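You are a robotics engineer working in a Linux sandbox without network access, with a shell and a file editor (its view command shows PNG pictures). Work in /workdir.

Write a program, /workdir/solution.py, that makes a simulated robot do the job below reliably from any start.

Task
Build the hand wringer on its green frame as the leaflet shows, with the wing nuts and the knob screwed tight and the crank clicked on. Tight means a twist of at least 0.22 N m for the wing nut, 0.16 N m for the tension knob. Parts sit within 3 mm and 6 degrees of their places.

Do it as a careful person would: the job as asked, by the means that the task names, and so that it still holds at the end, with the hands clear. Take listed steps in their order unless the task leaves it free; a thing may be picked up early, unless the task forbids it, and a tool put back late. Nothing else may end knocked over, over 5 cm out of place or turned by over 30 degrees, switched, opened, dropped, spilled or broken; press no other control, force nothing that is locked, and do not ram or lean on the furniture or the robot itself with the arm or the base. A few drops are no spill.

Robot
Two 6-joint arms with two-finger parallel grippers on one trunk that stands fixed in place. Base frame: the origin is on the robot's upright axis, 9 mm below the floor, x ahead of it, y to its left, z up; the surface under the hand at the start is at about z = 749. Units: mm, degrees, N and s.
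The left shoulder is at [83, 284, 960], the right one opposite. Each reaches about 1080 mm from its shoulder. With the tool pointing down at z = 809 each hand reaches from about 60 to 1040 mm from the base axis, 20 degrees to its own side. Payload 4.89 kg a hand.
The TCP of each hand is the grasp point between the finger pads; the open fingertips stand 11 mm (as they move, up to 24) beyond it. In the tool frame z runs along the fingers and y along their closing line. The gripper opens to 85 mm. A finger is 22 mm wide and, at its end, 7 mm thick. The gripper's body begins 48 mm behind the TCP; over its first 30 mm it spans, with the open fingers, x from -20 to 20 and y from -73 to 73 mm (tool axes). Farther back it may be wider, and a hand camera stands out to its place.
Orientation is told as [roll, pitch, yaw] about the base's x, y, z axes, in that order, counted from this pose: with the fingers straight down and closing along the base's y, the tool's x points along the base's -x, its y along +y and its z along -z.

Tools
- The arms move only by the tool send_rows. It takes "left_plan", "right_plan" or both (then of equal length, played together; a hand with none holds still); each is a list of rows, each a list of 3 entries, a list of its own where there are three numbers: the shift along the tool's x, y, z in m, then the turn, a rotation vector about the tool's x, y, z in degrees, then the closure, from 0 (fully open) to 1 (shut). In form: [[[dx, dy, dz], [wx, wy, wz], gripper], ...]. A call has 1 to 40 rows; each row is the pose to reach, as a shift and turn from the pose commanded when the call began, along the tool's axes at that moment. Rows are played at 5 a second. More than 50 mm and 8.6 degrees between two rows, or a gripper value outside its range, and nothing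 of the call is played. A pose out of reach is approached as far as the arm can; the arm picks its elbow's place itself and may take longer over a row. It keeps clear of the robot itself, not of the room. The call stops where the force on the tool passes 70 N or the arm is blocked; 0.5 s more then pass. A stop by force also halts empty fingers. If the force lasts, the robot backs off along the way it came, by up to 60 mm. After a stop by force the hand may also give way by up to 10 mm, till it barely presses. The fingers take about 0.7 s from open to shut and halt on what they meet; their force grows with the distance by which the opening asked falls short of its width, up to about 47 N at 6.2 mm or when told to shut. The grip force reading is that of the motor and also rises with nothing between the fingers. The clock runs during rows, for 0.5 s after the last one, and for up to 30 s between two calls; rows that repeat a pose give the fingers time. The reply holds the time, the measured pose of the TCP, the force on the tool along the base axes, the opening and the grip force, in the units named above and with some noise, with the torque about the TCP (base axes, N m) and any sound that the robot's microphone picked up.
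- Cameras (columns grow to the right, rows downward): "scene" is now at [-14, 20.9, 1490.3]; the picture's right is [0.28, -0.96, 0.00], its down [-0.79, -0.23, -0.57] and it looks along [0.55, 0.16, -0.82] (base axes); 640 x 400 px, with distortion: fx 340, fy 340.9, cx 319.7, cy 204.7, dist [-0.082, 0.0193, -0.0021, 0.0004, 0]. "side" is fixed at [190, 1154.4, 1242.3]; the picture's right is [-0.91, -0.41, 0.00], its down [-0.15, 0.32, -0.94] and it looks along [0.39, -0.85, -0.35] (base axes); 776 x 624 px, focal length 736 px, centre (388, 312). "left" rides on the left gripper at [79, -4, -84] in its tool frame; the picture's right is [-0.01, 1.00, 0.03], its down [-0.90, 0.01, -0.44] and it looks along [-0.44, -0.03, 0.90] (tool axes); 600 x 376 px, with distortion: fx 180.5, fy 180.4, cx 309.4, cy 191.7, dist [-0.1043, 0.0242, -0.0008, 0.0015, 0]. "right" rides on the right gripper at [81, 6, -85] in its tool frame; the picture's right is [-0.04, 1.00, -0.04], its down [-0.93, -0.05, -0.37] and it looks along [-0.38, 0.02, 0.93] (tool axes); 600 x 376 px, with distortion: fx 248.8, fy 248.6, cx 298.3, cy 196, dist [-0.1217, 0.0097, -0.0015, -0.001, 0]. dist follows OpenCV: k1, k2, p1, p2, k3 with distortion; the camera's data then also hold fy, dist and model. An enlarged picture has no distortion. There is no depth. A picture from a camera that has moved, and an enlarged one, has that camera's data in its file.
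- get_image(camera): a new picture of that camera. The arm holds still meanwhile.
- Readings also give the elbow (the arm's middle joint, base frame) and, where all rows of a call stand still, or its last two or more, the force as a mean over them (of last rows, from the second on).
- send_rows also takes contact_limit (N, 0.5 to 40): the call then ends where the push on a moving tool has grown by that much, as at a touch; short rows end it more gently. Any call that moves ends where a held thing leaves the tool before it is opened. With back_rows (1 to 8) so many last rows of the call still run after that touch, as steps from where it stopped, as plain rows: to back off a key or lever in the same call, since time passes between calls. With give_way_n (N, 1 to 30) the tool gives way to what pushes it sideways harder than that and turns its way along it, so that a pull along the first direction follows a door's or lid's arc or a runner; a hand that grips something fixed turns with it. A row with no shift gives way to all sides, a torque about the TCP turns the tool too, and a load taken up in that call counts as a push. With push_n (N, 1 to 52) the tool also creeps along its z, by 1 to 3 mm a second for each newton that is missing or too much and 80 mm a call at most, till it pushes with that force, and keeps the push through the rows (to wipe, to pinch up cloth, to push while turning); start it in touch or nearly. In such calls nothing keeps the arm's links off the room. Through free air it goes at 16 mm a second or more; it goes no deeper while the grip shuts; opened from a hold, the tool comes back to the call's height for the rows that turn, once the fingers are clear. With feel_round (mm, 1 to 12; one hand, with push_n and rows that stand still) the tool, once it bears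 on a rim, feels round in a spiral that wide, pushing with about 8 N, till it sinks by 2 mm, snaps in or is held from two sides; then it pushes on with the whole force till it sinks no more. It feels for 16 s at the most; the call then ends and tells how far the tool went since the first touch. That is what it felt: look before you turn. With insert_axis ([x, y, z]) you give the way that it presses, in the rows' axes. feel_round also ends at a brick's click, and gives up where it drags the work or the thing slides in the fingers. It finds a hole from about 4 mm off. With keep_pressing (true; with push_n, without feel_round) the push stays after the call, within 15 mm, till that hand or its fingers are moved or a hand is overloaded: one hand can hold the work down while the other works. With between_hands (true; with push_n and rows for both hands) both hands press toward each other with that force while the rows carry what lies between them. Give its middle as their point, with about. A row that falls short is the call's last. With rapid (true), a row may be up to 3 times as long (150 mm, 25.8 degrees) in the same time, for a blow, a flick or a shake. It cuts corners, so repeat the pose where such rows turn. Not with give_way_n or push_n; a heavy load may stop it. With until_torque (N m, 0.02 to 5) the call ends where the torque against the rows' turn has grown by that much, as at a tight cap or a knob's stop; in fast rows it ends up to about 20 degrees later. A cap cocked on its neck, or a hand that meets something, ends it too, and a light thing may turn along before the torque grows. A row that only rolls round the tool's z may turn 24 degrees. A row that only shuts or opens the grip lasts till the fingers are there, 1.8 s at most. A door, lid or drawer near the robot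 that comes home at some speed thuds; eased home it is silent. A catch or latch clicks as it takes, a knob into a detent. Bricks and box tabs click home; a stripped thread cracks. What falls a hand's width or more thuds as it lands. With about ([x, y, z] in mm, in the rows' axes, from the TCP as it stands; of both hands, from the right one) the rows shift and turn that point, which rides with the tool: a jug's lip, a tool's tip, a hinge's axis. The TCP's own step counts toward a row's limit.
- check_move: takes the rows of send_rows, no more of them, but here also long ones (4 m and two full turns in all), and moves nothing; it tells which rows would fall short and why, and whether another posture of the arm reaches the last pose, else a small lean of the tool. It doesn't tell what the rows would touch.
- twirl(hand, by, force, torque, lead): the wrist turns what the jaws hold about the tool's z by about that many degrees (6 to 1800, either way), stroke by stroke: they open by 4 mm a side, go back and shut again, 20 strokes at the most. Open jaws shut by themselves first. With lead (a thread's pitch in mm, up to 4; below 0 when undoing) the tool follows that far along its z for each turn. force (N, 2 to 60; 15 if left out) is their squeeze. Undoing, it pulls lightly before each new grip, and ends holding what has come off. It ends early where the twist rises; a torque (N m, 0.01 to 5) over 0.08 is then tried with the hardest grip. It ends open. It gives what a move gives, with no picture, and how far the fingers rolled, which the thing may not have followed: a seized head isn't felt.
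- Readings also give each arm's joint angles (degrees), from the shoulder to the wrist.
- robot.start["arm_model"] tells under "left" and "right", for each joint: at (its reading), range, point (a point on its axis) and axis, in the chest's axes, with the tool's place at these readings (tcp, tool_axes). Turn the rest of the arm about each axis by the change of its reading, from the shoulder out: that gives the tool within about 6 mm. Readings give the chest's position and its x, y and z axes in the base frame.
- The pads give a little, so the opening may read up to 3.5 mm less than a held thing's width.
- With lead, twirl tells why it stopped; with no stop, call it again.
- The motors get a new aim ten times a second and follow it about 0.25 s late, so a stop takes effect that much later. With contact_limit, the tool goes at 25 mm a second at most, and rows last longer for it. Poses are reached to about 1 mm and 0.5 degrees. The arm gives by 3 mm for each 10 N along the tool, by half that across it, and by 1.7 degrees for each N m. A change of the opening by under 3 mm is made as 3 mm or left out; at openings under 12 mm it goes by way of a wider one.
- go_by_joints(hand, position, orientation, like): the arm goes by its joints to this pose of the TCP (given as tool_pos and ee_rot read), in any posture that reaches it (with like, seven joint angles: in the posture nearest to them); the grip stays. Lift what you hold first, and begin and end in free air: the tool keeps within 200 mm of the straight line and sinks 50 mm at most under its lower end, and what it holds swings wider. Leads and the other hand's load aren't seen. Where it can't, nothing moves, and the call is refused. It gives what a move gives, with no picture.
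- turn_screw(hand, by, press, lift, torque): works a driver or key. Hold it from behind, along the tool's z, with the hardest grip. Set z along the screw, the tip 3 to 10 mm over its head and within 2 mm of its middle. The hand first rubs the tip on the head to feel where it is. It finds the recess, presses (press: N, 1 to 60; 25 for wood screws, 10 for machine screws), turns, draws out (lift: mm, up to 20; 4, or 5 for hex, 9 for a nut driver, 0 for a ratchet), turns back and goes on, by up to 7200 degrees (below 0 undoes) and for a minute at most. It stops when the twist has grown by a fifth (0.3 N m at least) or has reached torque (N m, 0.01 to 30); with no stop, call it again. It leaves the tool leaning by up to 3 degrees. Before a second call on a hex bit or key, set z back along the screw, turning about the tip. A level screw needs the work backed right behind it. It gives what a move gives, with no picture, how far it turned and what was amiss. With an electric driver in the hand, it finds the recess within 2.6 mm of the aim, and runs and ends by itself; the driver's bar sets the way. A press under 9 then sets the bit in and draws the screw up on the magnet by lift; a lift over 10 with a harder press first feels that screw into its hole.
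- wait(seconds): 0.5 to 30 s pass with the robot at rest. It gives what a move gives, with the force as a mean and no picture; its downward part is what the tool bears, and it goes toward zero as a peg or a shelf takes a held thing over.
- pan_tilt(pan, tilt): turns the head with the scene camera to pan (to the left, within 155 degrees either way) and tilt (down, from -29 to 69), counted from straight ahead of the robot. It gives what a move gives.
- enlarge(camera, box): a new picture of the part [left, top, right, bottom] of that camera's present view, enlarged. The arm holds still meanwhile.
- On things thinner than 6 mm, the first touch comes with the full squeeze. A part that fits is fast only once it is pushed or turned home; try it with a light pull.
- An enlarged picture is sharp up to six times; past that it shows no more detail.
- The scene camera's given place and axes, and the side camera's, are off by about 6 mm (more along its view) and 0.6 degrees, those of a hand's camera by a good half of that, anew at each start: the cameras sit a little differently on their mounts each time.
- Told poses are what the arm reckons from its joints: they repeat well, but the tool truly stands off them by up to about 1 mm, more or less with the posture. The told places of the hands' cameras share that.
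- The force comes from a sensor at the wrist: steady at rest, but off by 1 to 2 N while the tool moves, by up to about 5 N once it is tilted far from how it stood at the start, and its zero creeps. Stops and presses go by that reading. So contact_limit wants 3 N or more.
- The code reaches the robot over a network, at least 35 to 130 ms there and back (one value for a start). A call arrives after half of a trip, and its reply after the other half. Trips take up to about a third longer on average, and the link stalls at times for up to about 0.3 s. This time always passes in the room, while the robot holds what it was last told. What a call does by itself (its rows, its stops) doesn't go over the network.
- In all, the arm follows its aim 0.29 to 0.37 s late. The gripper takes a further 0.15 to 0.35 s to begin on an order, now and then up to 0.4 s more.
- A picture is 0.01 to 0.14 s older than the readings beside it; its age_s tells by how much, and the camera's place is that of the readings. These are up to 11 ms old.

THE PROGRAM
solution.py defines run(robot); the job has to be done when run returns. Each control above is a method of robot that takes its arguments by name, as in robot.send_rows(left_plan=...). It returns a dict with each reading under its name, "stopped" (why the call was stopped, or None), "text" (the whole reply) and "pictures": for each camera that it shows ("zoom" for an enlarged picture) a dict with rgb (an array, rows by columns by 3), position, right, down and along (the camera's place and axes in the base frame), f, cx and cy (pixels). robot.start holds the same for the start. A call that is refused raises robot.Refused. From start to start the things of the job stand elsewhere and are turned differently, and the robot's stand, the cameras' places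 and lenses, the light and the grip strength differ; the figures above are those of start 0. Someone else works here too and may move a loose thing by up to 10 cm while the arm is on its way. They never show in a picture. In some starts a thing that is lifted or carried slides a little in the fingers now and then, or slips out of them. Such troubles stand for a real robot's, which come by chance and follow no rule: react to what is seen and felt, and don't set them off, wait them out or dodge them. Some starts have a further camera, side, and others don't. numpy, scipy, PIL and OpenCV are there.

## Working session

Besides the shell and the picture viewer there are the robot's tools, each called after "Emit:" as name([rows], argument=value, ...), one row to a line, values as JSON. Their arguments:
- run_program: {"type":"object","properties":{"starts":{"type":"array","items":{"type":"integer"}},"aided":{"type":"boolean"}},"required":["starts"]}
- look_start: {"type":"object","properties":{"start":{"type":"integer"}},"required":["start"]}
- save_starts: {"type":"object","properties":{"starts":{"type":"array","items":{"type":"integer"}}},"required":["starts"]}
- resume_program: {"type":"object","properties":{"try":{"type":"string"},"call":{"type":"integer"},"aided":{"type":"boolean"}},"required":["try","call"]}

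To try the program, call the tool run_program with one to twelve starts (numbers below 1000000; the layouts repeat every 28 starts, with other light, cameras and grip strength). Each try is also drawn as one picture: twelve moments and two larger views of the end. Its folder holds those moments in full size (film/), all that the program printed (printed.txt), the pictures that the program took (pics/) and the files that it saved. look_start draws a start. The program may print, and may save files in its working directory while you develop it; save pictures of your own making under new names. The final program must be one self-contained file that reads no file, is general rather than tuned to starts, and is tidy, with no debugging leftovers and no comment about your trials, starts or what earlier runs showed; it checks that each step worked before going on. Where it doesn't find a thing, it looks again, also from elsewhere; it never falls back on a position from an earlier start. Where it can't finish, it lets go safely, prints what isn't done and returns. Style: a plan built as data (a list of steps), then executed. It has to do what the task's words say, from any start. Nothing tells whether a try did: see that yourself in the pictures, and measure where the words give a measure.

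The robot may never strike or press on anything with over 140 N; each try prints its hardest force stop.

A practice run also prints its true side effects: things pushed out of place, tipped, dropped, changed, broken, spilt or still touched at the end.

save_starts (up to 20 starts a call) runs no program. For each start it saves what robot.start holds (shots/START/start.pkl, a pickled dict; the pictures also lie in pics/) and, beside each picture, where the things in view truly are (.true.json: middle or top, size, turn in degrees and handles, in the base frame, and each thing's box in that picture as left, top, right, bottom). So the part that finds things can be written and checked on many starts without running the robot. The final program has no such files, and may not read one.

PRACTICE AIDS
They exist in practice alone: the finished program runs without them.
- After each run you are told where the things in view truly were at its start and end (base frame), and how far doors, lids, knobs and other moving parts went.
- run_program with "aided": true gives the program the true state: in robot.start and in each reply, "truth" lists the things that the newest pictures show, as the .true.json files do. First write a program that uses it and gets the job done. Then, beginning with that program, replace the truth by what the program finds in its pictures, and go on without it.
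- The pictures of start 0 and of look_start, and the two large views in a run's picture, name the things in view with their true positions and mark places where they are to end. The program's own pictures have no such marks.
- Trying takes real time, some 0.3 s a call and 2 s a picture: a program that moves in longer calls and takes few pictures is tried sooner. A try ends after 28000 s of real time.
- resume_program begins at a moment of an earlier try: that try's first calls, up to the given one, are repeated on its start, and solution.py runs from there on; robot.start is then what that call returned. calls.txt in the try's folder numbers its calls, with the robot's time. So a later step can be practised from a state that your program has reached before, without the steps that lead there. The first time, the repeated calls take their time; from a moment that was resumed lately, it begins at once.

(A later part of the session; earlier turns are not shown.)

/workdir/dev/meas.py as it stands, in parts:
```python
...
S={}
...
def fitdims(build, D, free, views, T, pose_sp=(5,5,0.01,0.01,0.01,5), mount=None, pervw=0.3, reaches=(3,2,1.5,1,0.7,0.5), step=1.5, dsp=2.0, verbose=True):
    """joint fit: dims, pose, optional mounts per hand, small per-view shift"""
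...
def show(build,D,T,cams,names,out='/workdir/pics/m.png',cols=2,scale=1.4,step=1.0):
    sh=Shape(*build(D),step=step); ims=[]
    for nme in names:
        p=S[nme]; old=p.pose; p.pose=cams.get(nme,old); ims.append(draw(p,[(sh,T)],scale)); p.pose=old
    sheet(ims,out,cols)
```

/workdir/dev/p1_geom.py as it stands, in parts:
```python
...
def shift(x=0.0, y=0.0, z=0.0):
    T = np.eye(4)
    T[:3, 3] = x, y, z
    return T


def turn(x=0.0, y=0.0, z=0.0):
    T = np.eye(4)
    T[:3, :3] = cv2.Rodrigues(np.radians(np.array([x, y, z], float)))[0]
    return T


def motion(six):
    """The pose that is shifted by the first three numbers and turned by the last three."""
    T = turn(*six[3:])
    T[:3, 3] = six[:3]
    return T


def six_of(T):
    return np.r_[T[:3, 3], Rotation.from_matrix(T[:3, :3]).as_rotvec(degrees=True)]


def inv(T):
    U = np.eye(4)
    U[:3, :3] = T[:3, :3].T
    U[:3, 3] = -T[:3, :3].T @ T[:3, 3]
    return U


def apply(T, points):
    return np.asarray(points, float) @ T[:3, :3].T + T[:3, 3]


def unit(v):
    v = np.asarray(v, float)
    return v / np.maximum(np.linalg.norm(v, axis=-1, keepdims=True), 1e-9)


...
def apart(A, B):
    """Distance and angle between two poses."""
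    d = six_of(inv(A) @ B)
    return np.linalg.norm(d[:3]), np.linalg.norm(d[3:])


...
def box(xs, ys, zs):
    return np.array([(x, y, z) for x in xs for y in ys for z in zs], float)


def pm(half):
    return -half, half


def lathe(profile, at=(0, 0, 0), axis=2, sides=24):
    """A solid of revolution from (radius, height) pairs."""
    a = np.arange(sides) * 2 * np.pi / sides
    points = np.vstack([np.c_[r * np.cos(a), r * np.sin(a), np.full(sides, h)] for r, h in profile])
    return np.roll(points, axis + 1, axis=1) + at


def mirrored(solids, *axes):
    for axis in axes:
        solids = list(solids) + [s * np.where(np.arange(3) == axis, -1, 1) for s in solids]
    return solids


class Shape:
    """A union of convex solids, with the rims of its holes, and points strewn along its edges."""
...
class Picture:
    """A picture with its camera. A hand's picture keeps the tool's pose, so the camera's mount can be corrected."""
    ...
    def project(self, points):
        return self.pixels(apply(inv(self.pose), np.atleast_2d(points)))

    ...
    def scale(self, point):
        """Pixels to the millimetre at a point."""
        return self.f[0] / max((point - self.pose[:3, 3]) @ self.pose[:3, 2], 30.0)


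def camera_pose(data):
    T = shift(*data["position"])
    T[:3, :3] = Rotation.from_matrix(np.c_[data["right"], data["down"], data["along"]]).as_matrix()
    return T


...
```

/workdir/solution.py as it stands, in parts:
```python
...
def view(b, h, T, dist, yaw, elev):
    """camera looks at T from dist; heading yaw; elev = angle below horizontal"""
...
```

View /workdir/pics/m.png

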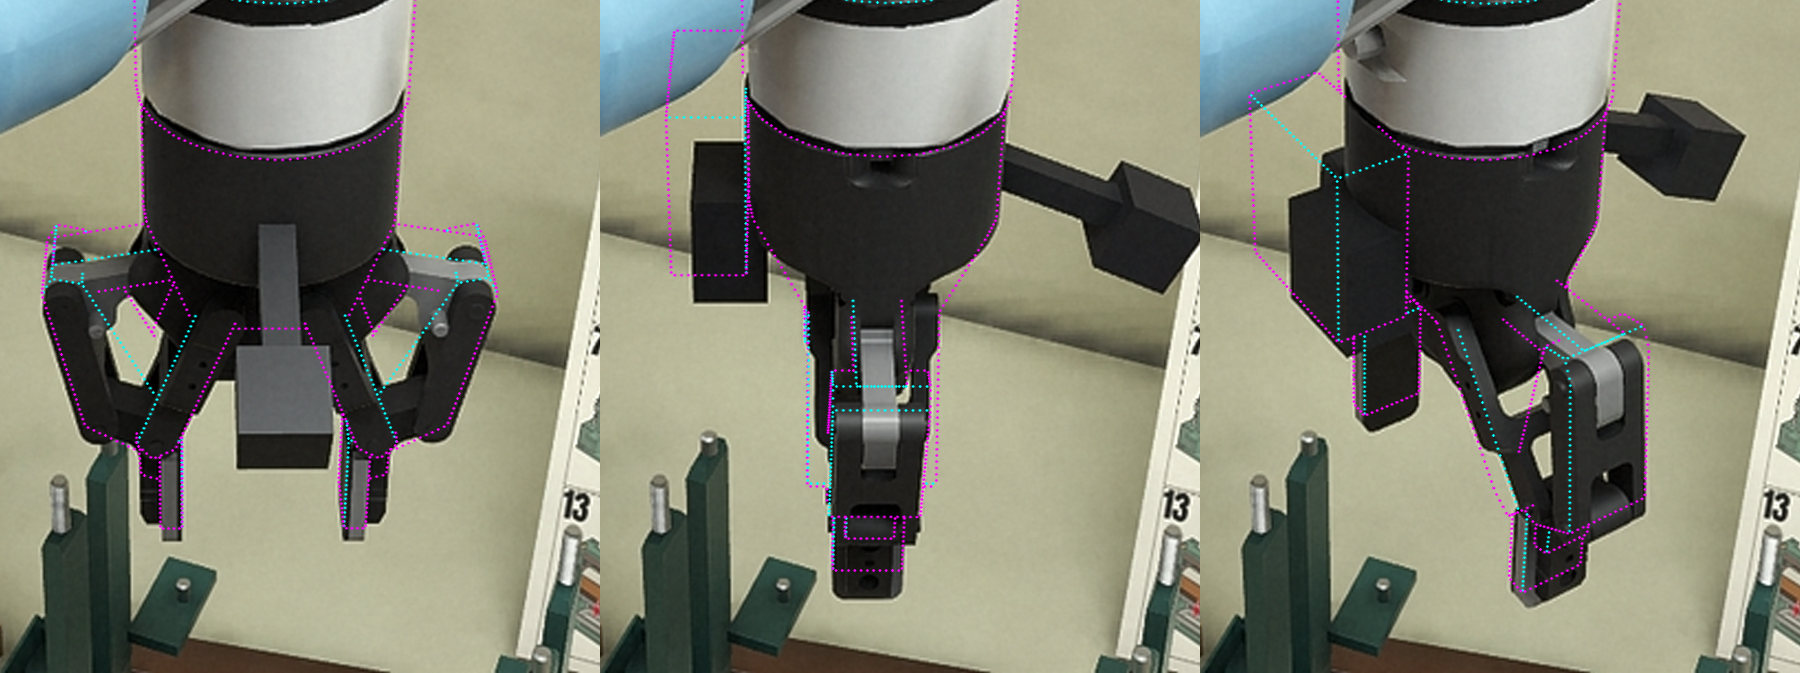

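View /workdir/pics/m2.png

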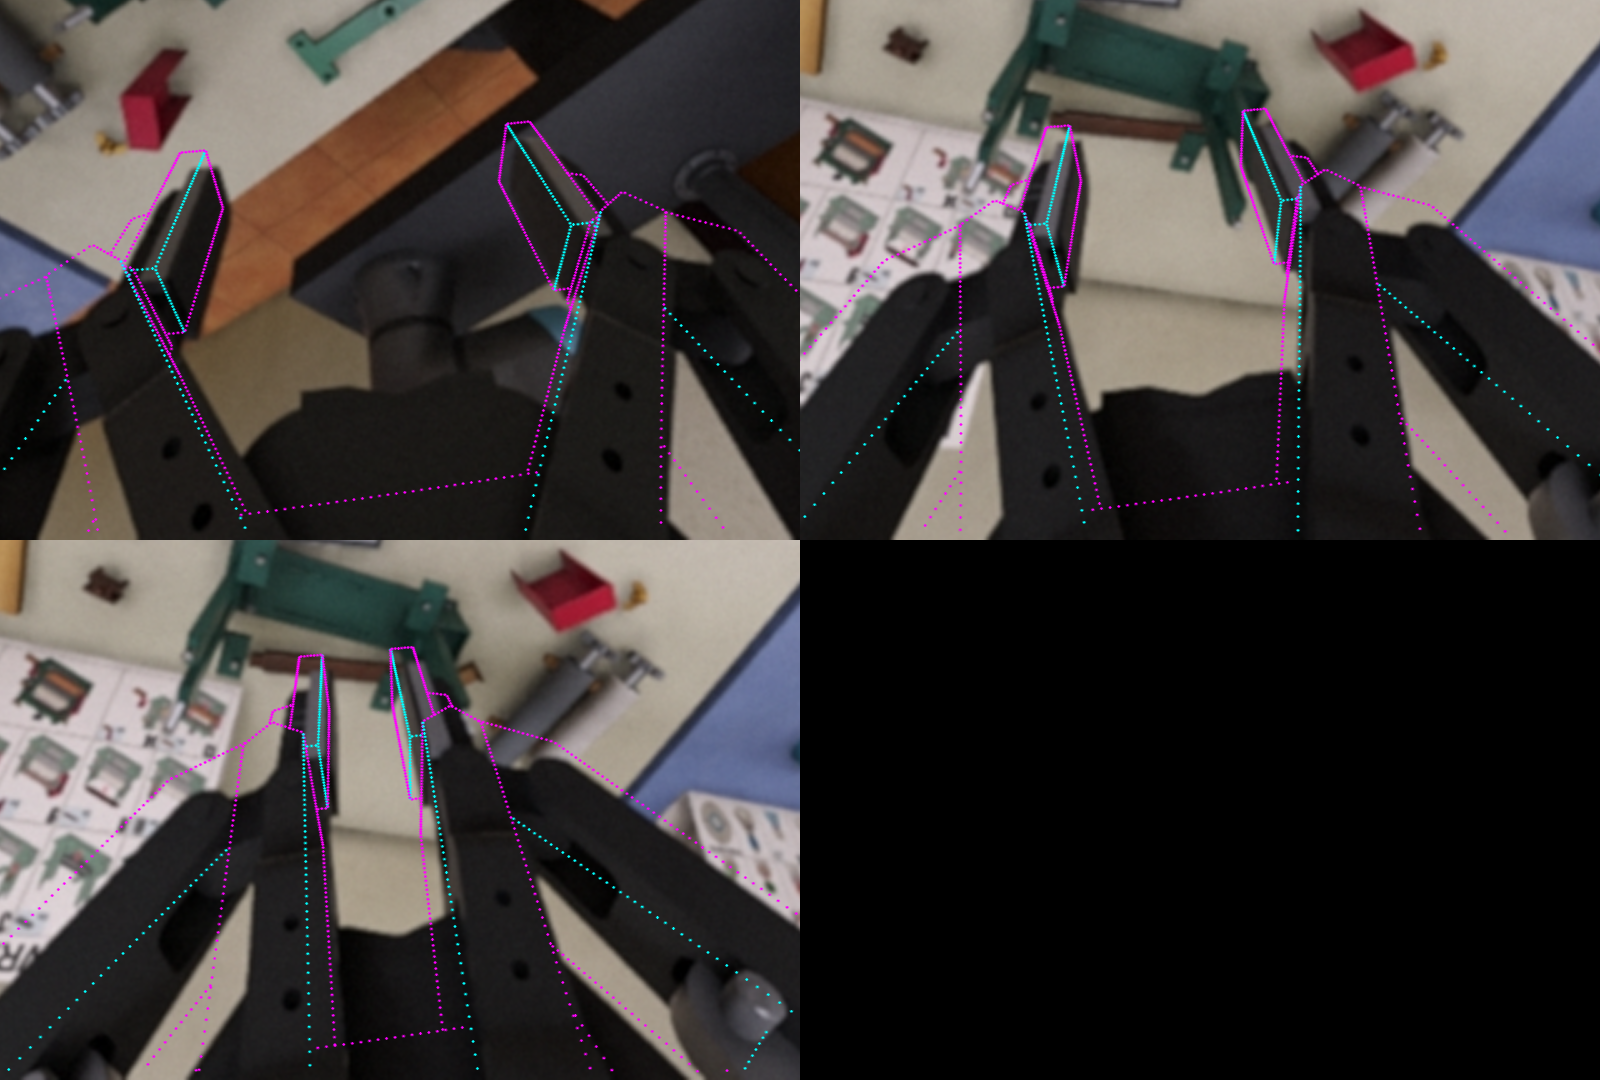

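```bash
cd /workdir/dev && cat > m_sock.py <<'EOF'
from meas import *
D0,T,c,mount=pickle.load(open('frame_fit.pkl','rb'))
def frame(d):
    g=type('G',(),d); y0,y1=g.py-g.pt,g.py+g.pt
    post=np.vstack([box((g.slot,g.px),(y0,y1),(g.floor,g.top-g.ch)), box((g.slot+g.cx,g.px),(y0+g.cy,y1-g.cy),(g.top,))])
    so=mirrored([post,box((g.b0,g.b1),(g.by0,g.by1),(g.bz0,g.bz1)),lathe([(g.pr,g.bz1),(g.pr,g.pz-1.2),(g.pr-1.2,g.pz)],(g.pgx,g.pgy,0))],0,1)
    so+=mirrored([box(pm(g.px),(y0,y1),(g.bh,g.floor)), box(pm(g.r2x),(g.r2a,g.r2b),(g.bh,g.rz))],1)
    so+=mirrored([box((g.r1a,g.r1b),pm(g.r1y),(g.bh,g.rz))],0)
    so+=[box(pm(g.bx),(g.bya,g.byb),(0,g.bh))]
    for s in (1,-1):
        so+=[lathe([(g.sr,g.top),(g.sr,g.sz-1),(g.sr-1,g.sz)],(-s*g.sx,s*g.py,0)),lathe([(g.qr,g.top),(g.qr,g.qz-1.2),(g.qr-1.2,g.qz)],(s*g.sx,s*g.py,0))]
    so+=[box(pm(g.kx),(y1,g.ky),(g.bh,g.kf)),box(pm(g.kx),(g.kyi,g.ky),(g.kf,g.kz))]+mirrored([box((g.kxi,g.kx),(y1,g.ky),(g.kf,g.kz)),box((g.s0,g.s1),(y1,g.sy),(g.kf,g.s2))],0)
    return so,[]
D={**D0,**dict(bh=8,floor=58,top=198,bz0=73,bz1=80,pz=91.3,rz=12.3,sz=226.3,qz=208.3,r2b=91,byb=150,kx=37,ky=149,kyi=146.5,kxi=34,kf=48,kz=60,s0=23,s1=31,sy=115,s2=56)}
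T=T@shift(z=-.8)
V=[p for n,p in S.items() if n.startswith('frame') and n[5:7] in ('Lb','Rb','Lt')]
free=[k for k in D if k not in('kw','bz1')]
D,T,c=fitdims(frame,D,free,V,T,(5,5,3,.01,.01,5),mount,reaches=(3,2,2,1.5,1,.7),step=2)
show(frame,D,T,c,['frameLb_left_-100_45','frameLb_left_-140_55','frameLb_left_-50_45','frameLb_left_0_45'],step=1.5,scale=1.3)
EOF
python3 m_sock.py; python3 m_parts.py 0 stand white; python3 - <<'EOF'
import pickle,numpy as np,sys
sys.path.insert(0,'/workdir/dev')
from p1_geom import *
for i in range(0,28):
    s=pickle.load(open(f'/workdir/shots/{i}/start.pkl','rb'))
    o=[]
    for h in ('left','right'):
        m=s['arm_model'][h]; T=shift(*s[h+'_tool_pos']); T[:3,:3]=np.array(m['tool_axes']).T
        o.append((m['point'][0], six_of(inv(T)@camera_pose(s['pictures'][h]))[:3].round().tolist(), round(np.degrees(np.arcsin(-(inv(T)@camera_pose(s['pictures'][h]))[0,2]))), s[h+'_tool_pos'],s[h+'_ee_rot']))
    if i%3==0: print(i,o,s['chest position'],s['pictures']['scene']['position'])
EOF
python3 m_sock.py >/dev/null
```

```text
py=105.95 pt=5.01 slot=10.62 px=36.28 floor=57.72 top=199.45 ch=5.05 cx=2.99 cy=1.46 b0=30.52 b1=84.58 by0=73.79 by1=100.66 bz0=72.86 pr=3.51 pz=91.44 pgx=60.57 pgy=82.73 bh=7.34 r2x=19.66 r2a=88.73 r2b=92.25 rz=11.66 r1a=28.38 r1b=31.28 r1y=60.22 bx=44.89 bya=-122.57 byb=154.05(±0.2) sr=4.02 sz=227.68(±0.2) sx=26.25 qr=3.85 qz=209.59(±0.2) kx=36.98 ky=150.16(±0.2) kf=49.91 kz=60.00 kyi=150.12(±0.2) kxi=33.05 s0=24.12 s1=32.80 sy=118.05(±0.2) s2=59.33(±0.2)
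rms px 0.39 pose [ 6.2066e+02  2.1839e+02  7.4877e+02  0.0000e+00  5.0000e-02 -6.5000e+00]
mount [-0.63 -1.26 -0.76  0.07  0.26  0.05 -2.87 -0.35 -1.12 -0.25  0.31 -0.15]
perview [0.78 0.29 0.32 0.06 0.03 0.04]
== stand
A=26.04 a=19.95 h=3.26 H=25.37 r=5.65
rms px 0.37 pose [ 373.87 -173.96  747.81    0.     -0.    -13.39]
== white
R=23.05 c=1.99 L=91.55 r=9.83 e=120.54 g0=120.53 g1=132.43 gr=25.80
rms px 0.3 pose [ 7.0410e+02  6.6541e+02  7.8022e+02 -2.0000e-02 -2.0000e-02  1.0345e+02]
0 [([60.0, 420.0, 0.0], [78.0, -5.0, -84.0], 26, [600.3, 375.4, 1108.0], [0.0, 0.0, 0.0]), ([60.0, -420.0, 0.0], [81.0, 6.0, -85.0], 22, [569.3, -210.4, 1143.2], [0.0, 0.0, 0.0])] [-0.2, 0.1, 960.0] [ -14.    20.9 1490.3]
3 [([60.0, 420.0, 0.0], [81.0, -1.0, -83.0], 27, [524.4, 199.3, 1138.6], [0.0, 0.0, 0.1]), ([60.0, -420.0, 0.0], [75.0, -2.0, -83.0], 30, [569.3, -401.5, 1092.1], [0.1, 0.0, -0.1])] [-0.1, 0.2, 960.1] [  -9.1    8.4 1493.1]
6 [([60.0, 420.0, 0.0], [75.0, 4.0, -85.0], 24, [518.6, 357.7, 1191.7], [0.0, 0.0, 0.0]), ([60.0, -420.0, 0.0], [77.0, 2.0, -85.0], 20, [472.6, -41.9, 1160.2], [0.0, 0.0, 0.0])] [-0.0, 0.1, 959.9] [ -12.5   16.8 1490.8]
9 [([60.0, 420.0, 0.0], [82.0, 4.0, -80.0], 27, [503.5, 245.5, 1180.8], [0.0, -0.1, 0.0]), ([60.0, -420.0, 0.0], [83.0, 3.0, -82.0], 23, [529.6, -183.8, 1180.7], [0.0, 0.1, 0.0])] [0.1, -0.0, 959.9] [-6.0000e-01  6.8000e+00  1.5054e+03]
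12 [([60.0, 420.0, 0.0], [82.0, -6.0, -80.0], 24, [509.3, 234.5, 1186.5], [0.0, -0.1, -0.1]), ([60.0, -420.0, 0.0], [82.0, 7.0, -81.0], 22, [546.4, -125.7, 1153.5], [0.0, 0.0, 0.0])] [-0.1, 0.0, 960.0] [ -10.3   22.5 1495.1]
15 [([60.0, 420.0, 0.0], [78.0, -1.0, -83.0], 24, [492.9, 266.8, 1158.1], [0.0, 0.0, 0.0]), ([60.0, -420.0, 0.0], [79.0, -5.0, -85.0], 22, [574.3, -236.1, 1139.1], [-0.1, -0.1, 0.0])] [-0.1, 0.1, 960.0] [  -9.2    9.2 1493.1]
18 [([60.0, 420.0, 0.0], [80.0, 2.0, -83.0], 28, [527.2, 190.4, 1189.8], [0.0, 0.0, 0.0]), ([60.0, -420.0, 0.0], [77.0, -3.0, -81.0], 28, [538.6, -155.3, 1092.7], [0.0, 0.0, 0.0])] [-0.0, -0.1, 960.0] [ -13.4   23.8 1492. ]
21 [([60.0, 420.0, 0.0], [79.0, -6.0, -80.0], 22, [504.5, 245.0, 1095.8], [-0.1, -0.1, 0.0]), ([60.0, -420.0, 0.0], [84.0, 2.0, -82.0], 24, [545.1, -131.6, 1130.1], [0.0, 0.0, 0.0])] [-0.1, -0.1, 960.0] [  -5.5   16.6 1499.7]
24 [([60.0, 420.0, 0.0], [82.0, -2.0, -85.0], 29, [524.3, 527.9, 1164.1], [0.1, 0.0, 0.0]), ([60.0, -420.0, 0.0], [76.0, -5.0, -82.0], 21, [388.1, -1.9, 1182.9], [0.0, 0.0, 0.0])] [-0.1, -0.0, 960.0] [ -15.9   17.1 1487.1]
27 [([60.0, 420.0, 0.0], [80.0, 3.0, -79.0], 27, [495.0, 262.8, 1118.4], [0.0, 0.0, -0.1]), ([60.0, -420.0, 0.0], [79.0, 1.0, -82.0], 26, [535.7, -165.5, 1156.5], [0.0, 0.0, 0.0])] [0.0, 0.1, 959.9] [ -11.5   16.8 1491.9]
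```

View /workdir/pics/m.png

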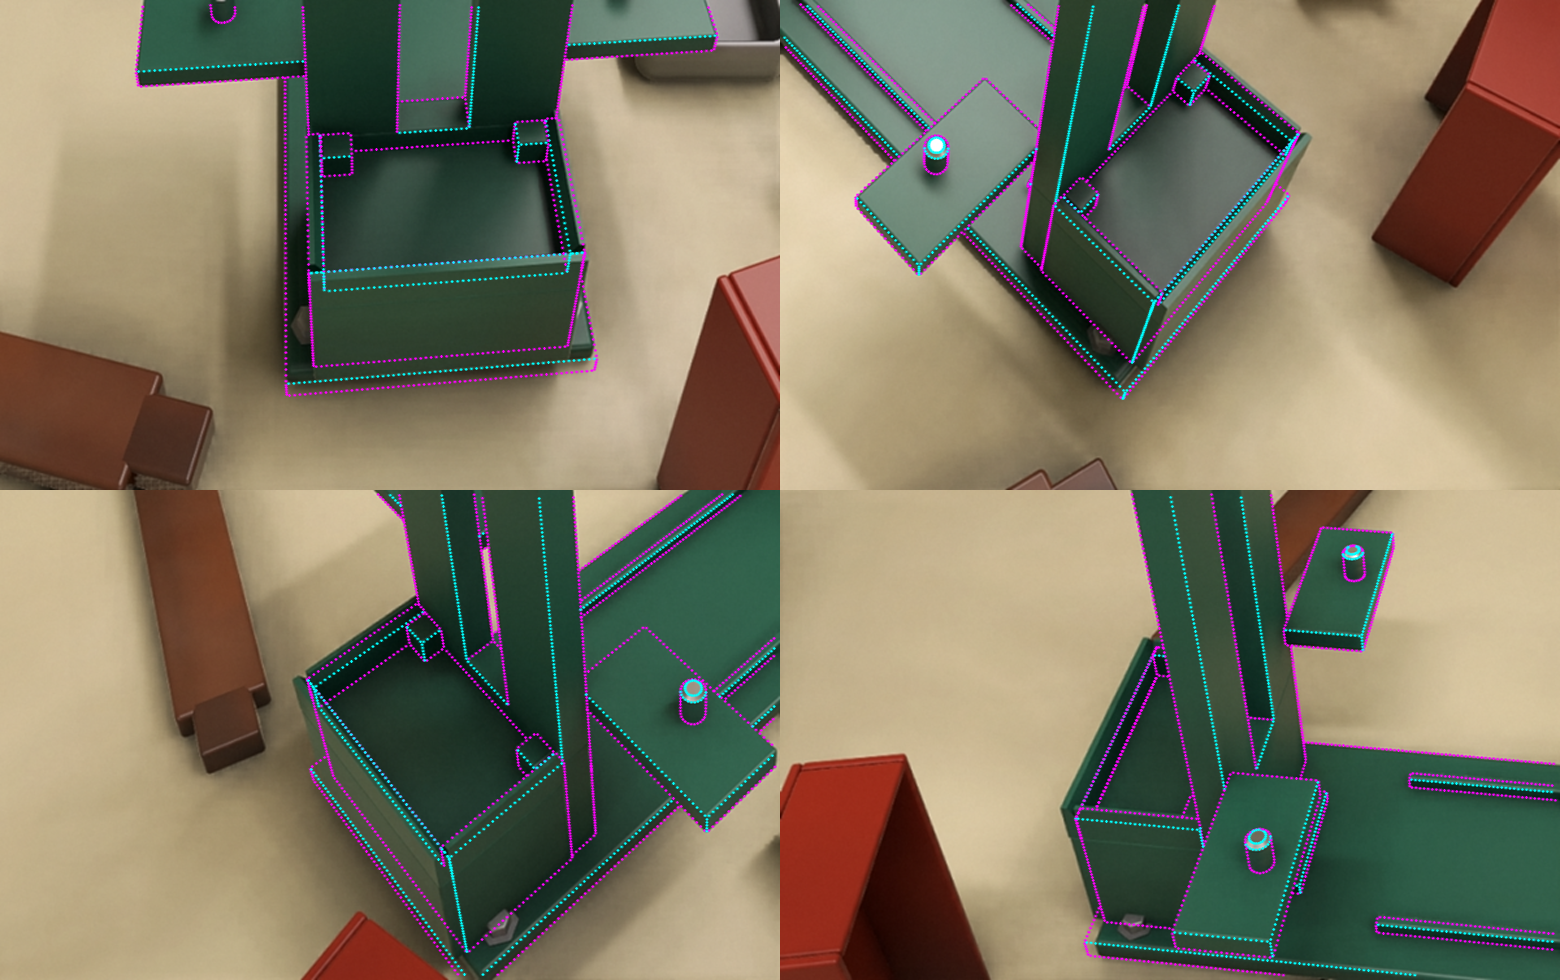

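```bash
cd /workdir/dev
cat > p2_parts.py <<'EOF'


# ---------------------------------------------------------------- the gripper

X, Y, Z = np.eye(3)
FULL_GAP = 85.0


def fingertip(gap):
    """How far the fingertips stand beyond the TCP at this opening."""
    return math.sqrt(57.5 ** 2 - (37 - (FULL_GAP - gap) / 2) ** 2) - 33


def slab(half, outline):
    return np.array([(x, y, z) for y, z in outline for x in pm(half)], float)


@functools.lru_cache(None)
def gripper(gap):
    """The gripper with its camera, in the tool's axes, at an opening of whole millimetres."""
    y, t = gap / 2, fingertip(gap)
    swing = math.asin(37 / 57.5) - math.asin((37 - (FULL_GAP - gap) / 2) / 57.5)
    ky = 30.6 + 31.5 * math.cos(swing) + 3.75 * math.sin(swing)
    kz = -83.5 + 31.5 * math.sin(swing) - 3.75 * math.cos(swing)
    finger = [box(pm(11), (y, y + 7), (t - 37.5, t)),
              slab(7.5, [(y + 7, t - 4), (y + 12.5, t - 6), (y + 13, t - 38), (y + 7, t - 38)]),
              slab(13.5, [(y + 7, t - 42), (y + 28, t - 44), (y + 31, t - 49), (ky + 6, kz), (ky, kz - 6), (ky - 6, kz)]),
              slab(19.5, [(y + 2, t - 43), (y + 8, t - 38), (y + 14, t - 44), (19, -82), (8, -77)]),
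              slab(7, [(25, -90), (ky, kz - 6), (ky, kz + 6), (25, -78)])]
    body = [np.vstack([box(pm(17), pm(24), (-60,)), lathe([(39, -100), (39, -145)], sides=12)]),
            lathe([(41, -145), (41, -200)], sides=12), box((-55, -30), pm(25), (-130, -85)),
            apply(shift(86, 0, -94) @ turn(y=-25), box(pm(19), pm(21), pm(17))), box((35, 80), pm(8), (-130, -98))]
    return Shape(mirrored(finger, 1) + body, step=5.0)


@dataclass(eq=False)
class Grasp:
    pose: np.ndarray      # of the tool, in the part's axes
    width: float
    play: float = 7.0     # how far each finger stands off before it shuts

    @property
    def opening(self):
        return min(FULL_GAP, self.width + 2 * self.play)


def grasps(tip, closing, width, approach=-Z, play=7.0):
    """The two grasps, half a turn apart, whose fingertips end at tip."""
    z, y = unit(approach), unit(closing)
    T = shift(*(np.array(tip) - z * fingertip(width)))
    T[:3, :3] = np.c_[np.cross(y, z), y, z]
    return [Grasp(T, width, play), Grasp(T @ turn(z=180), width, play)]


# ---------------------------------------------------------------- the wringer
# The frame's axes: x across it, y along the rollers toward the gears, z up from the table under its middle.

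POST_Y, POST_TOP, SLOT_FLOOR, STUD_TOP = 105.0, 198.0, 58.0, 226.3
GREY_AXIS, WHITE_AXIS, BRIDGE_TOP, BOSS_TOP, BAR_TOP = 82.0, 128.0, 210.0, 218.0, 192.0
STUDS = ((-26.0, POST_Y), (26.0, -POST_Y))


def rim(radius, at, axis=2, side=1):
    return lathe([(radius, 0)], at, axis, 16), side * np.eye(3)[axis]


def peg(radius, bottom, top, x=0.0, y=0.0, chamfer=1.2):
    return lathe([(radius, bottom), (radius, top - chamfer), (radius - chamfer, top)], (x, y, 0), sides=16)


def frame_shape():
    post = np.vstack([box((10.5, 36), (100, 110), (SLOT_FLOOR, POST_TOP - 5)), box((13.5, 36), (101.5, 108.5), (POST_TOP,))])
    solids = mirrored([post, box((30.2, 83.8), (73.2, 99.8), (73, 80)), peg(3.5, 80, 91.3, 60, 82)], 0, 1)
    solids += mirrored([box(pm(36), (100, 110), (8, SLOT_FLOOR)), box(pm(19.8), (88, 91), (8, 12))], 1)
    solids += mirrored([box((28, 31), pm(59.8), (8, 12)), box((32.8, 36.6), (110, 149), (50, 60)),
                        box((24, 32.8), (110, 117), (50, 59))], 0)
    solids += [box(pm(44.6), (-121.8, 150.5), (0, 8)), box(pm(36.6), (110, 149), (8, 50)),
               box(pm(36.6), (149, 152.3), (50, 60.5))]
    for x, y in STUDS:
        solids += [peg(4, POST_TOP, STUD_TOP, x, y, 1.0), peg(3.85, POST_TOP, 208.3, -x, y)]
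    return Shape(solids, step=3.0)


def bearing_solids():
    horn = np.vstack([box((10.3, 18), (5.7, 11.7), (14,)), box((11.8, 18), (7.1, 11.7), (23,))])
    return [box(pm(10), pm(5.7), (0, 14))] + mirrored([box(pm(18), (5.7, 11.7), (0, 14))], 1) + mirrored([horn], 0, 1)


def roller_solids():
    return [lathe([(21, -91.5), (23, -89.5), (23, 89.5), (21, 91.5)], axis=1, sides=32),
            lathe([(9.9, -120.5), (9.9, 120.5)], axis=1), lathe([(25.8, 120.5), (25.8, 132.5)], axis=1)]


def pan_solids():
    corner = np.array([(x, y, z) for x, y in ((25.6, 81), (24.3, 84.3), (21, 85.6), (21, 84), (24, 81)) for z in (0, 22)])
    return ([box(pm(24), pm(84), (0, 1.5))] + mirrored([box((24, 25.6), pm(81), (0, 22))], 0)
            + mirrored([box(pm(21), (84, 85.6), (0, 22))], 1) + mirrored([corner], 0, 1))


def nut_solids():
    outline = ((6, 1.8), (11.5, 1.8), (19.8, 12), (19.8, 21.3), (12.8, 21.3), (6, 10))
    return [lathe([(9, 0), (9, 11)])] + mirrored([np.array([(x, y, z) for x, z in outline for y in pm(1.8)])], 0)


@dataclass(eq=False)
class Kind:
    name: str
    shape: Shape
    count: int
    faces: list                                   # turns from its own axes to the ways in which it can lie
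    holds: list                                   # grasps with which it is fitted
    turns: list = field(default_factory=list)     # further grasps, to move it or to turn it over on the table
    twins: tuple = (0, 180)                       # turns about its z that leave it the same
    raised: float = 0.0                           # how far it lies above the table

    def __post_init__(self):
        rests = []
        for face in self.faces:
            x, y, _ = apply(face, self.shape.centre)
            rests.append(shift(-x, -y, self.raised - apply(face, self.shape.corners)[:, 2].min()) @ face)
        self.faces = rests


UPRIGHT = np.eye(4)
FRAME = Kind("frame", frame_shape(), 1, [UPRIGHT], [], twins=(0,))
PAN = Kind("drip pan", Shape(pan_solids()), 1, [UPRIGHT],
           [g for y in (-22, 22) for g in grasps((0, y, 9), X, 52, play=6)])
PALE = Kind("pale bearing block", Shape(bearing_solids(), step=1.0), 2, [UPRIGHT], grasps((0, 0, 4), Y, 23.4))
DARK = Kind("dark bearing block",
            Shape([s * [1, 1, -1] + [0, 0, 23] for s in bearing_solids()] + [peg(5.2, 23, 34, chamfer=2)], step=1.0),
            2, [UPRIGHT], grasps((0, 0, 12), Y, 23.4))
SPRING = Kind("coil spring", Shape([lathe([(9.3, 0.5), (9.3, 27)])], [rim(6.8, (0, 0, 27))], step=1.0), 2, [UPRIGHT],
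              grasps((0, 0, 12), Y, 18.4), twins=tuple(range(0, 360, 30)))
GREY = Kind("grey roller", Shape(roller_solids() + [lathe([(6.3, -139), (6.3, -120.5)], axis=1)]), 1, [UPRIGHT],
            grasps((0, 20, -11), X, 46, play=6), twins=(0,), raised=4.9)
WHITE = Kind("white roller", Shape(roller_solids()), 1, [UPRIGHT], GREY.holds, twins=(0,), raised=4.9)
BAR = Kind("pressure bar", Shape([box(pm(15), pm(98.4), (0, 12))] + mirrored([box(pm(9.7), (98.4, 115.2), (0, 12))], 1)),
           1, [UPRIGHT], grasps((0, 0, 2.5), X, 30))
GUARD = Kind("gear guard", Shape([box(pm(31.9), (12.4, 14.9), (0, 107.7)), box(pm(29.4), (-14.9, 12.4), (105.2, 107.7))]
                                 + mirrored([box((29.4, 31.9), (-14.9, 12.4), (0, 107.7))], 0)),
             1, [UPRIGHT], grasps((0, 3, 90), X, 64, play=6), twins=(0,))
BRIDGE = Kind("top bridge", Shape([box(pm(13.9), pm(93.6), (0, 12)), lathe([(13, 12), (13, 20)])]
                                  + mirrored([box(pm(35.9), (93.6, 116.4), (0, 12))], 1),
                                  [rim(4.75, (x, y, 12)) for x in pm(26) for y in pm(POST_Y)] + [rim(6.6, (0, 0, 20))]),
              1, [UPRIGHT], grasps((0, 0, 2.5), X, 28))
NUT = Kind("wing nut", Shape(nut_solids(), [rim(3.9, (0, 0, 0), side=-1), rim(3.9, (0, 0, 11))], step=1.0), 2,
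           [turn(x=90), UPRIGHT], grasps((0, 0, 9), X, 39.8))
KNOB = Kind("tension knob", Shape([lathe([(3.9, 0), (4.8, 1), (4.8, 44.6)], sides=16),
                                   np.vstack([lathe([(20, 49), (20, 60.5)], sides=6), lathe([(10.6, 44.6)], sides=6)])], step=1.0),
            1, [turn(x=90), turn(x=90) @ turn(z=30)], grasps((0, 0, 46), Y, 35), twins=tuple(range(0, 360, 60)))
BOARD = Kind("feed board", Shape([box(pm(26), pm(97), (0, 12))], [rim(4.25, (0, y, 12)) for y in pm(82)]), 2, [UPRIGHT],
             grasps((0, 0, 2.5), X, 52))
CRANK = Kind("crank", Shape([lathe([(12.8, -23.5), (12.8, 0)], axis=1), box((0, 65.5), (-21.8, -12.2), pm(4.8)),
                             lathe([(8.8, -21.8), (13, -32), (13, -76), (9, -82)], (58, 0, 0), axis=1)],
                            [(box(pm(5.85), (0,), pm(5.85))[[0, 1, 3, 2]], Y)], step=1.5),
             1, [UPRIGHT], grasps((28, -17, -9), Y, 9.8), twins=(0,))
STAND = Kind("wooden stand", Shape([box(pm(26), pm(26), (0, 3.3)), box(pm(20), pm(20), (3.3, 24))]), 1,
             [UPRIGHT, turn(x=180)], [], twins=(0, 90, 180, 270))
LOOSE = (PAN, PALE, DARK, SPRING, GREY, WHITE, BAR, GUARD, BRIDGE, NUT, KNOB, BOARD, CRANK, STAND)
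EOF
sed -i '1s/^/import functools\n/' p1_geom.py
cat > p3_robot.py <<'EOF'


# ---------------------------------------------------------------- the arms and cameras

class Trouble(Exception):
    """Something did not go as it should; the step looks again and retries."""


DOWN = turn(y=180)


def upright_tool(x, y, z, yaw=0.0):
    return shift(x, y, z) @ turn(z=yaw) @ DOWN


def between(A, B, length=40.0, angle=7.5):
    """Poses in even steps from A (left out) to B."""
    d = six_of(inv(A) @ B)
    n = max(1, math.ceil(np.linalg.norm(d[:3]) / length), math.ceil(np.linalg.norm(d[3:]) / angle))
    return [A @ motion(d * k / n) for k in range(1, n + 1)]


def enlarged(robot, camera, view, points, margin):
    """An enlarged picture of the part of the view that holds the points."""
    near = np.atleast_2d(points)
    near = near[(near - view.pose[:3, 3]) @ view.pose[:3, 2] > 25]
    size = np.array([view.width, view.height], float)
    uv = np.clip(view.project(near), 0, size) if len(near) else np.array([[0, 0], size])
    pad = margin * view.scale(near.mean(0)) if len(near) else 0
    half = size / 2 * np.clip(((np.ptp(uv, axis=0) + 2 * pad) / size).max(), 1 / 6, 1)
    if half[0] > 0.42 * size[0]:
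        return robot.get_image(camera=camera)["pictures"][camera]
    middle = np.clip((uv.min(0) + uv.max(0)) / 2, half, size - half)
    return robot.enlarge(camera=camera, box=[int(v) for v in np.r_[middle - half, middle + half]])["pictures"]["zoom"]


class Arm:
    def __init__(self, robot, name):
        self.robot, self.name = robot, name
        self.side = 1 if name == "left" else -1
        model = robot.start["arm_model"][name]
        point, axis = np.array(model["point"]) + robot.start["chest position"], np.array(model["axis"])
        across, wrist = axis[1], point[6] + axis[6] * ((point[5] - point[6]) @ axis[6])
        self.shoulder = np.r_[point[0, :2], point[1, 2]]
        self.upper, self.fore, self.knuckle = (np.linalg.norm(np.cross(b - a, across)) for a, b in
                                               ((point[1], point[3]), (point[3], point[4]), (point[4], wrist)))
        self.offset = (wrist - point[0]) @ across
        self.hand = np.linalg.norm(np.array(model["tcp"]) + robot.start["chest position"] - wrist)
        self.closure, self.load = 0.0, None
        self.read(robot.start)
        self.view = Picture(robot.start["pictures"][name])
        self.told_mount = inv(self.pose) @ self.view.pose
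        self.mount = self.told_mount.copy()

    def read(self, reply):
        self.pose = shift(*reply[self.name + "_tool_pos"])
        self.pose[:3, :3] = Rotation.from_euler("xyz", reply[self.name + "_ee_rot"], degrees=True).as_matrix() @ DOWN[:3, :3]
        self.gap = reply[self.name + "_finger_gap"]
        self.force = np.array(reply[self.name + "_contact_force"])
        self.torque = np.array(reply[self.name + "_wrist_torque"])
        self.reply = reply
        return reply

    def posture(self, tool):
        """For a pose of the tool: the arm's heading, the wrist's spin and points along the arm's last links,
        or None where the arm cannot take it with ease."""
        z = tool[:3, 2]
        wrist = tool[:3, 3] - self.hand * z
        span = wrist - self.shoulder
        if math.hypot(*span[:2]) < abs(self.offset) + 60 or (wrist[0] < 230 and abs(wrist[1]) < 300):
            return None
        course = math.atan2(span[1], span[0]) - math.asin(self.offset / math.hypot(*span[:2]))
        ahead = np.array([math.cos(course), math.sin(course), 0])
        across = np.array([-ahead[1], ahead[0], 0])
        if abs(z @ across) > 0.93:
            return None
        link = unit(np.cross(z, across))
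        knuckle = wrist - self.knuckle * link
        r, h = (knuckle - self.shoulder) @ ahead, knuckle[2] - self.shoulder[2]
        cosine = (r * r + h * h - self.upper ** 2 - self.fore ** 2) / (2 * self.upper * self.fore)
        if not -0.88 < cosine < 0.975:
            return None
        bend = math.acos(cosine)
        lean = math.atan2(r, h) - math.atan2(self.fore * math.sin(bend), self.upper + self.fore * cosine)
        pitch = math.degrees(lean + bend + math.atan2(link[2], link @ ahead))
        spin = math.degrees(math.atan2(-np.cross(link, tool[:3, 0]) @ -z, -link @ tool[:3, 0]))
        if not -55 < pitch < 262 or abs(spin) > 171:
            return None
        elbow = self.shoulder + self.upper * (math.sin(lean) * ahead + math.cos(lean) * Z)
        forearm = knuckle - self.offset * across
        outward = -np.sign(self.offset) * across
        links = ((wrist + 45 * z, wrist - 20 * z), (wrist, knuckle - 20 * link), (knuckle, forearm + 25 * outward), (forearm, elbow))
        return math.degrees(course), spin, np.vstack([np.linspace(a, b, 2 + int(np.linalg.norm(a - b) / 35)) for a, b in links])

    def follow(self, poses, closure=None, settle=0, **options):
        """Plays the poses, as rows; returns why the arm stopped early, or None."""
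        if closure is not None:
            self.closure = float(np.clip(closure, 0, 1))
        poses = list(poses) + [poses[-1]] * settle
        while poses:
            back, rows = inv(self.pose), []
            for pose in poses[:40]:
                d = six_of(back @ pose)
                if np.linalg.norm(d[3:]) > 165:
                    break
                rows.append([(d[:3] / 1000).tolist(), d[3:].tolist(), self.closure])
            stopped = self.read(self.robot.send_rows(**{self.name + "_plan": rows}, **options))["stopped"]
            if stopped:
                return stopped
            poses = poses[len(rows):]
            if poses:
                poses = between(self.pose, poses[0], 48, 8.4) + poses[1:]
        return None

    def move(self, goal, length=40.0, angle=7.5, **options):
        return self.follow(between(self.pose, goal, length, angle), **options)

    def settle_at(self, goal):
        """Goes to a nearby pose in free air, exactly."""
        for _ in range(3):
            stopped = self.move(goal, 20, 4, settle=1)
            distance, angle = apart(self.pose, goal)
            if stopped or (distance < 0.25 and angle < 0.2):
                return stopped
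        return None

    def feel_to(self, goal, limit=6.0, length=3.0):
        """Goes straight to the pose, slowly, unless the tool meets something on the way."""
        return self.move(goal, length, 1.5, contact_limit=limit)

    def set_gap(self, gap):
        self.follow([self.pose], closure=(FULL_GAP - gap) / FULL_GAP)

    def look(self, points, margin=12.0):
        self.view.pose = self.pose @ self.mount
        data = enlarged(self.robot, self.name, self.view, points, margin)
        tool = camera_pose(data) @ inv(self.told_mount)
        return Picture(data, tool @ self.mount, tool)

    def screen(self, picture):
        return gripper(round(min(max(self.gap, 0), FULL_GAP))), picture.tool
EOF
cat > build.sh <<'EOF'
#!/bin/bash
cd /workdir/dev
cat "$@" > ../solution.py
python3 -c "import ast;ast.parse(open('/workdir/solution.py').read())"
EOF
chmod +x build.sh
cat > t_ik.py <<'EOF'
import pickle
exec(open('/workdir/dev/p1_geom.py').read()+open('/workdir/dev/p2_parts.py').read()+open('/workdir/dev/p3_robot.py').read())
class R: pass
r=R(); r.start=pickle.load(open('/workdir/shots/0/start.pkl','rb'))
for h in ('left','right'):
    a=Arm(r,h); print(a.shoulder,a.upper,a.fore,a.knuckle,a.offset,a.hand); p=a.posture(a.pose); print(p[:2],p[2][-1], r.start[h+'_joint angles'])
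T=shift(559.9,-149.8,1000.1)@turn(y=-39.7)@DOWN; print(a.posture(T)[:2], a.posture(T@turn(z=30))[:2], a.posture(upright_tool(570,-210,1100,30))[:2])
for k in LOOSE+(FRAME,): print(k.name,len(k.shape.points),len(k.shape.planes))
print(len(gripper(40).points))
EOF
time python3 t_ik.py
```

```text
[ 59.8 420.1 960. ] 425.02628480810955 391.99483173352604 99.92391394446422 -134.023890654704 242.09668082606126
(9.579432432248375, -9.579432432248375) [  94.34973108  425.9308932  1383.57957876] [-9.6, 4.7, 0.0, 90.2, 94.9, 90.0, -9.6]
[  59.8 -419.9  960. ] 424.9790204767194 392.00117703295166 99.97301595836356 134.04037943004795 241.99714975213274
(8.269526583153592, -8.269526583153592) [ 101.72704159 -413.8062783  1382.86186584] [8.3, 5.7, 0.0, 84.0, 89.7, 90.0, 8.3]
(20.2190936653928, -15.82140712777686) (20.2190936653928, -45.82140712777686) (8.301129512406591, 21.698870487593403)
drip pan 992 58
pale bearing block 636 42
dark bearing block 908 76
coil spring 768 26
grey roller 4472 176
white roller 4208 150
pressure bar 592 18
gear guard 729 24
top bridge 1040 44
wing nut 606 42
tension knob 1254 48
feed board 548 6
crank 1835 106
wooden stand 416 12
frame 4068 410
1229
real	0m0.739s
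user	0m0.808s
sys	0m0.152s
```

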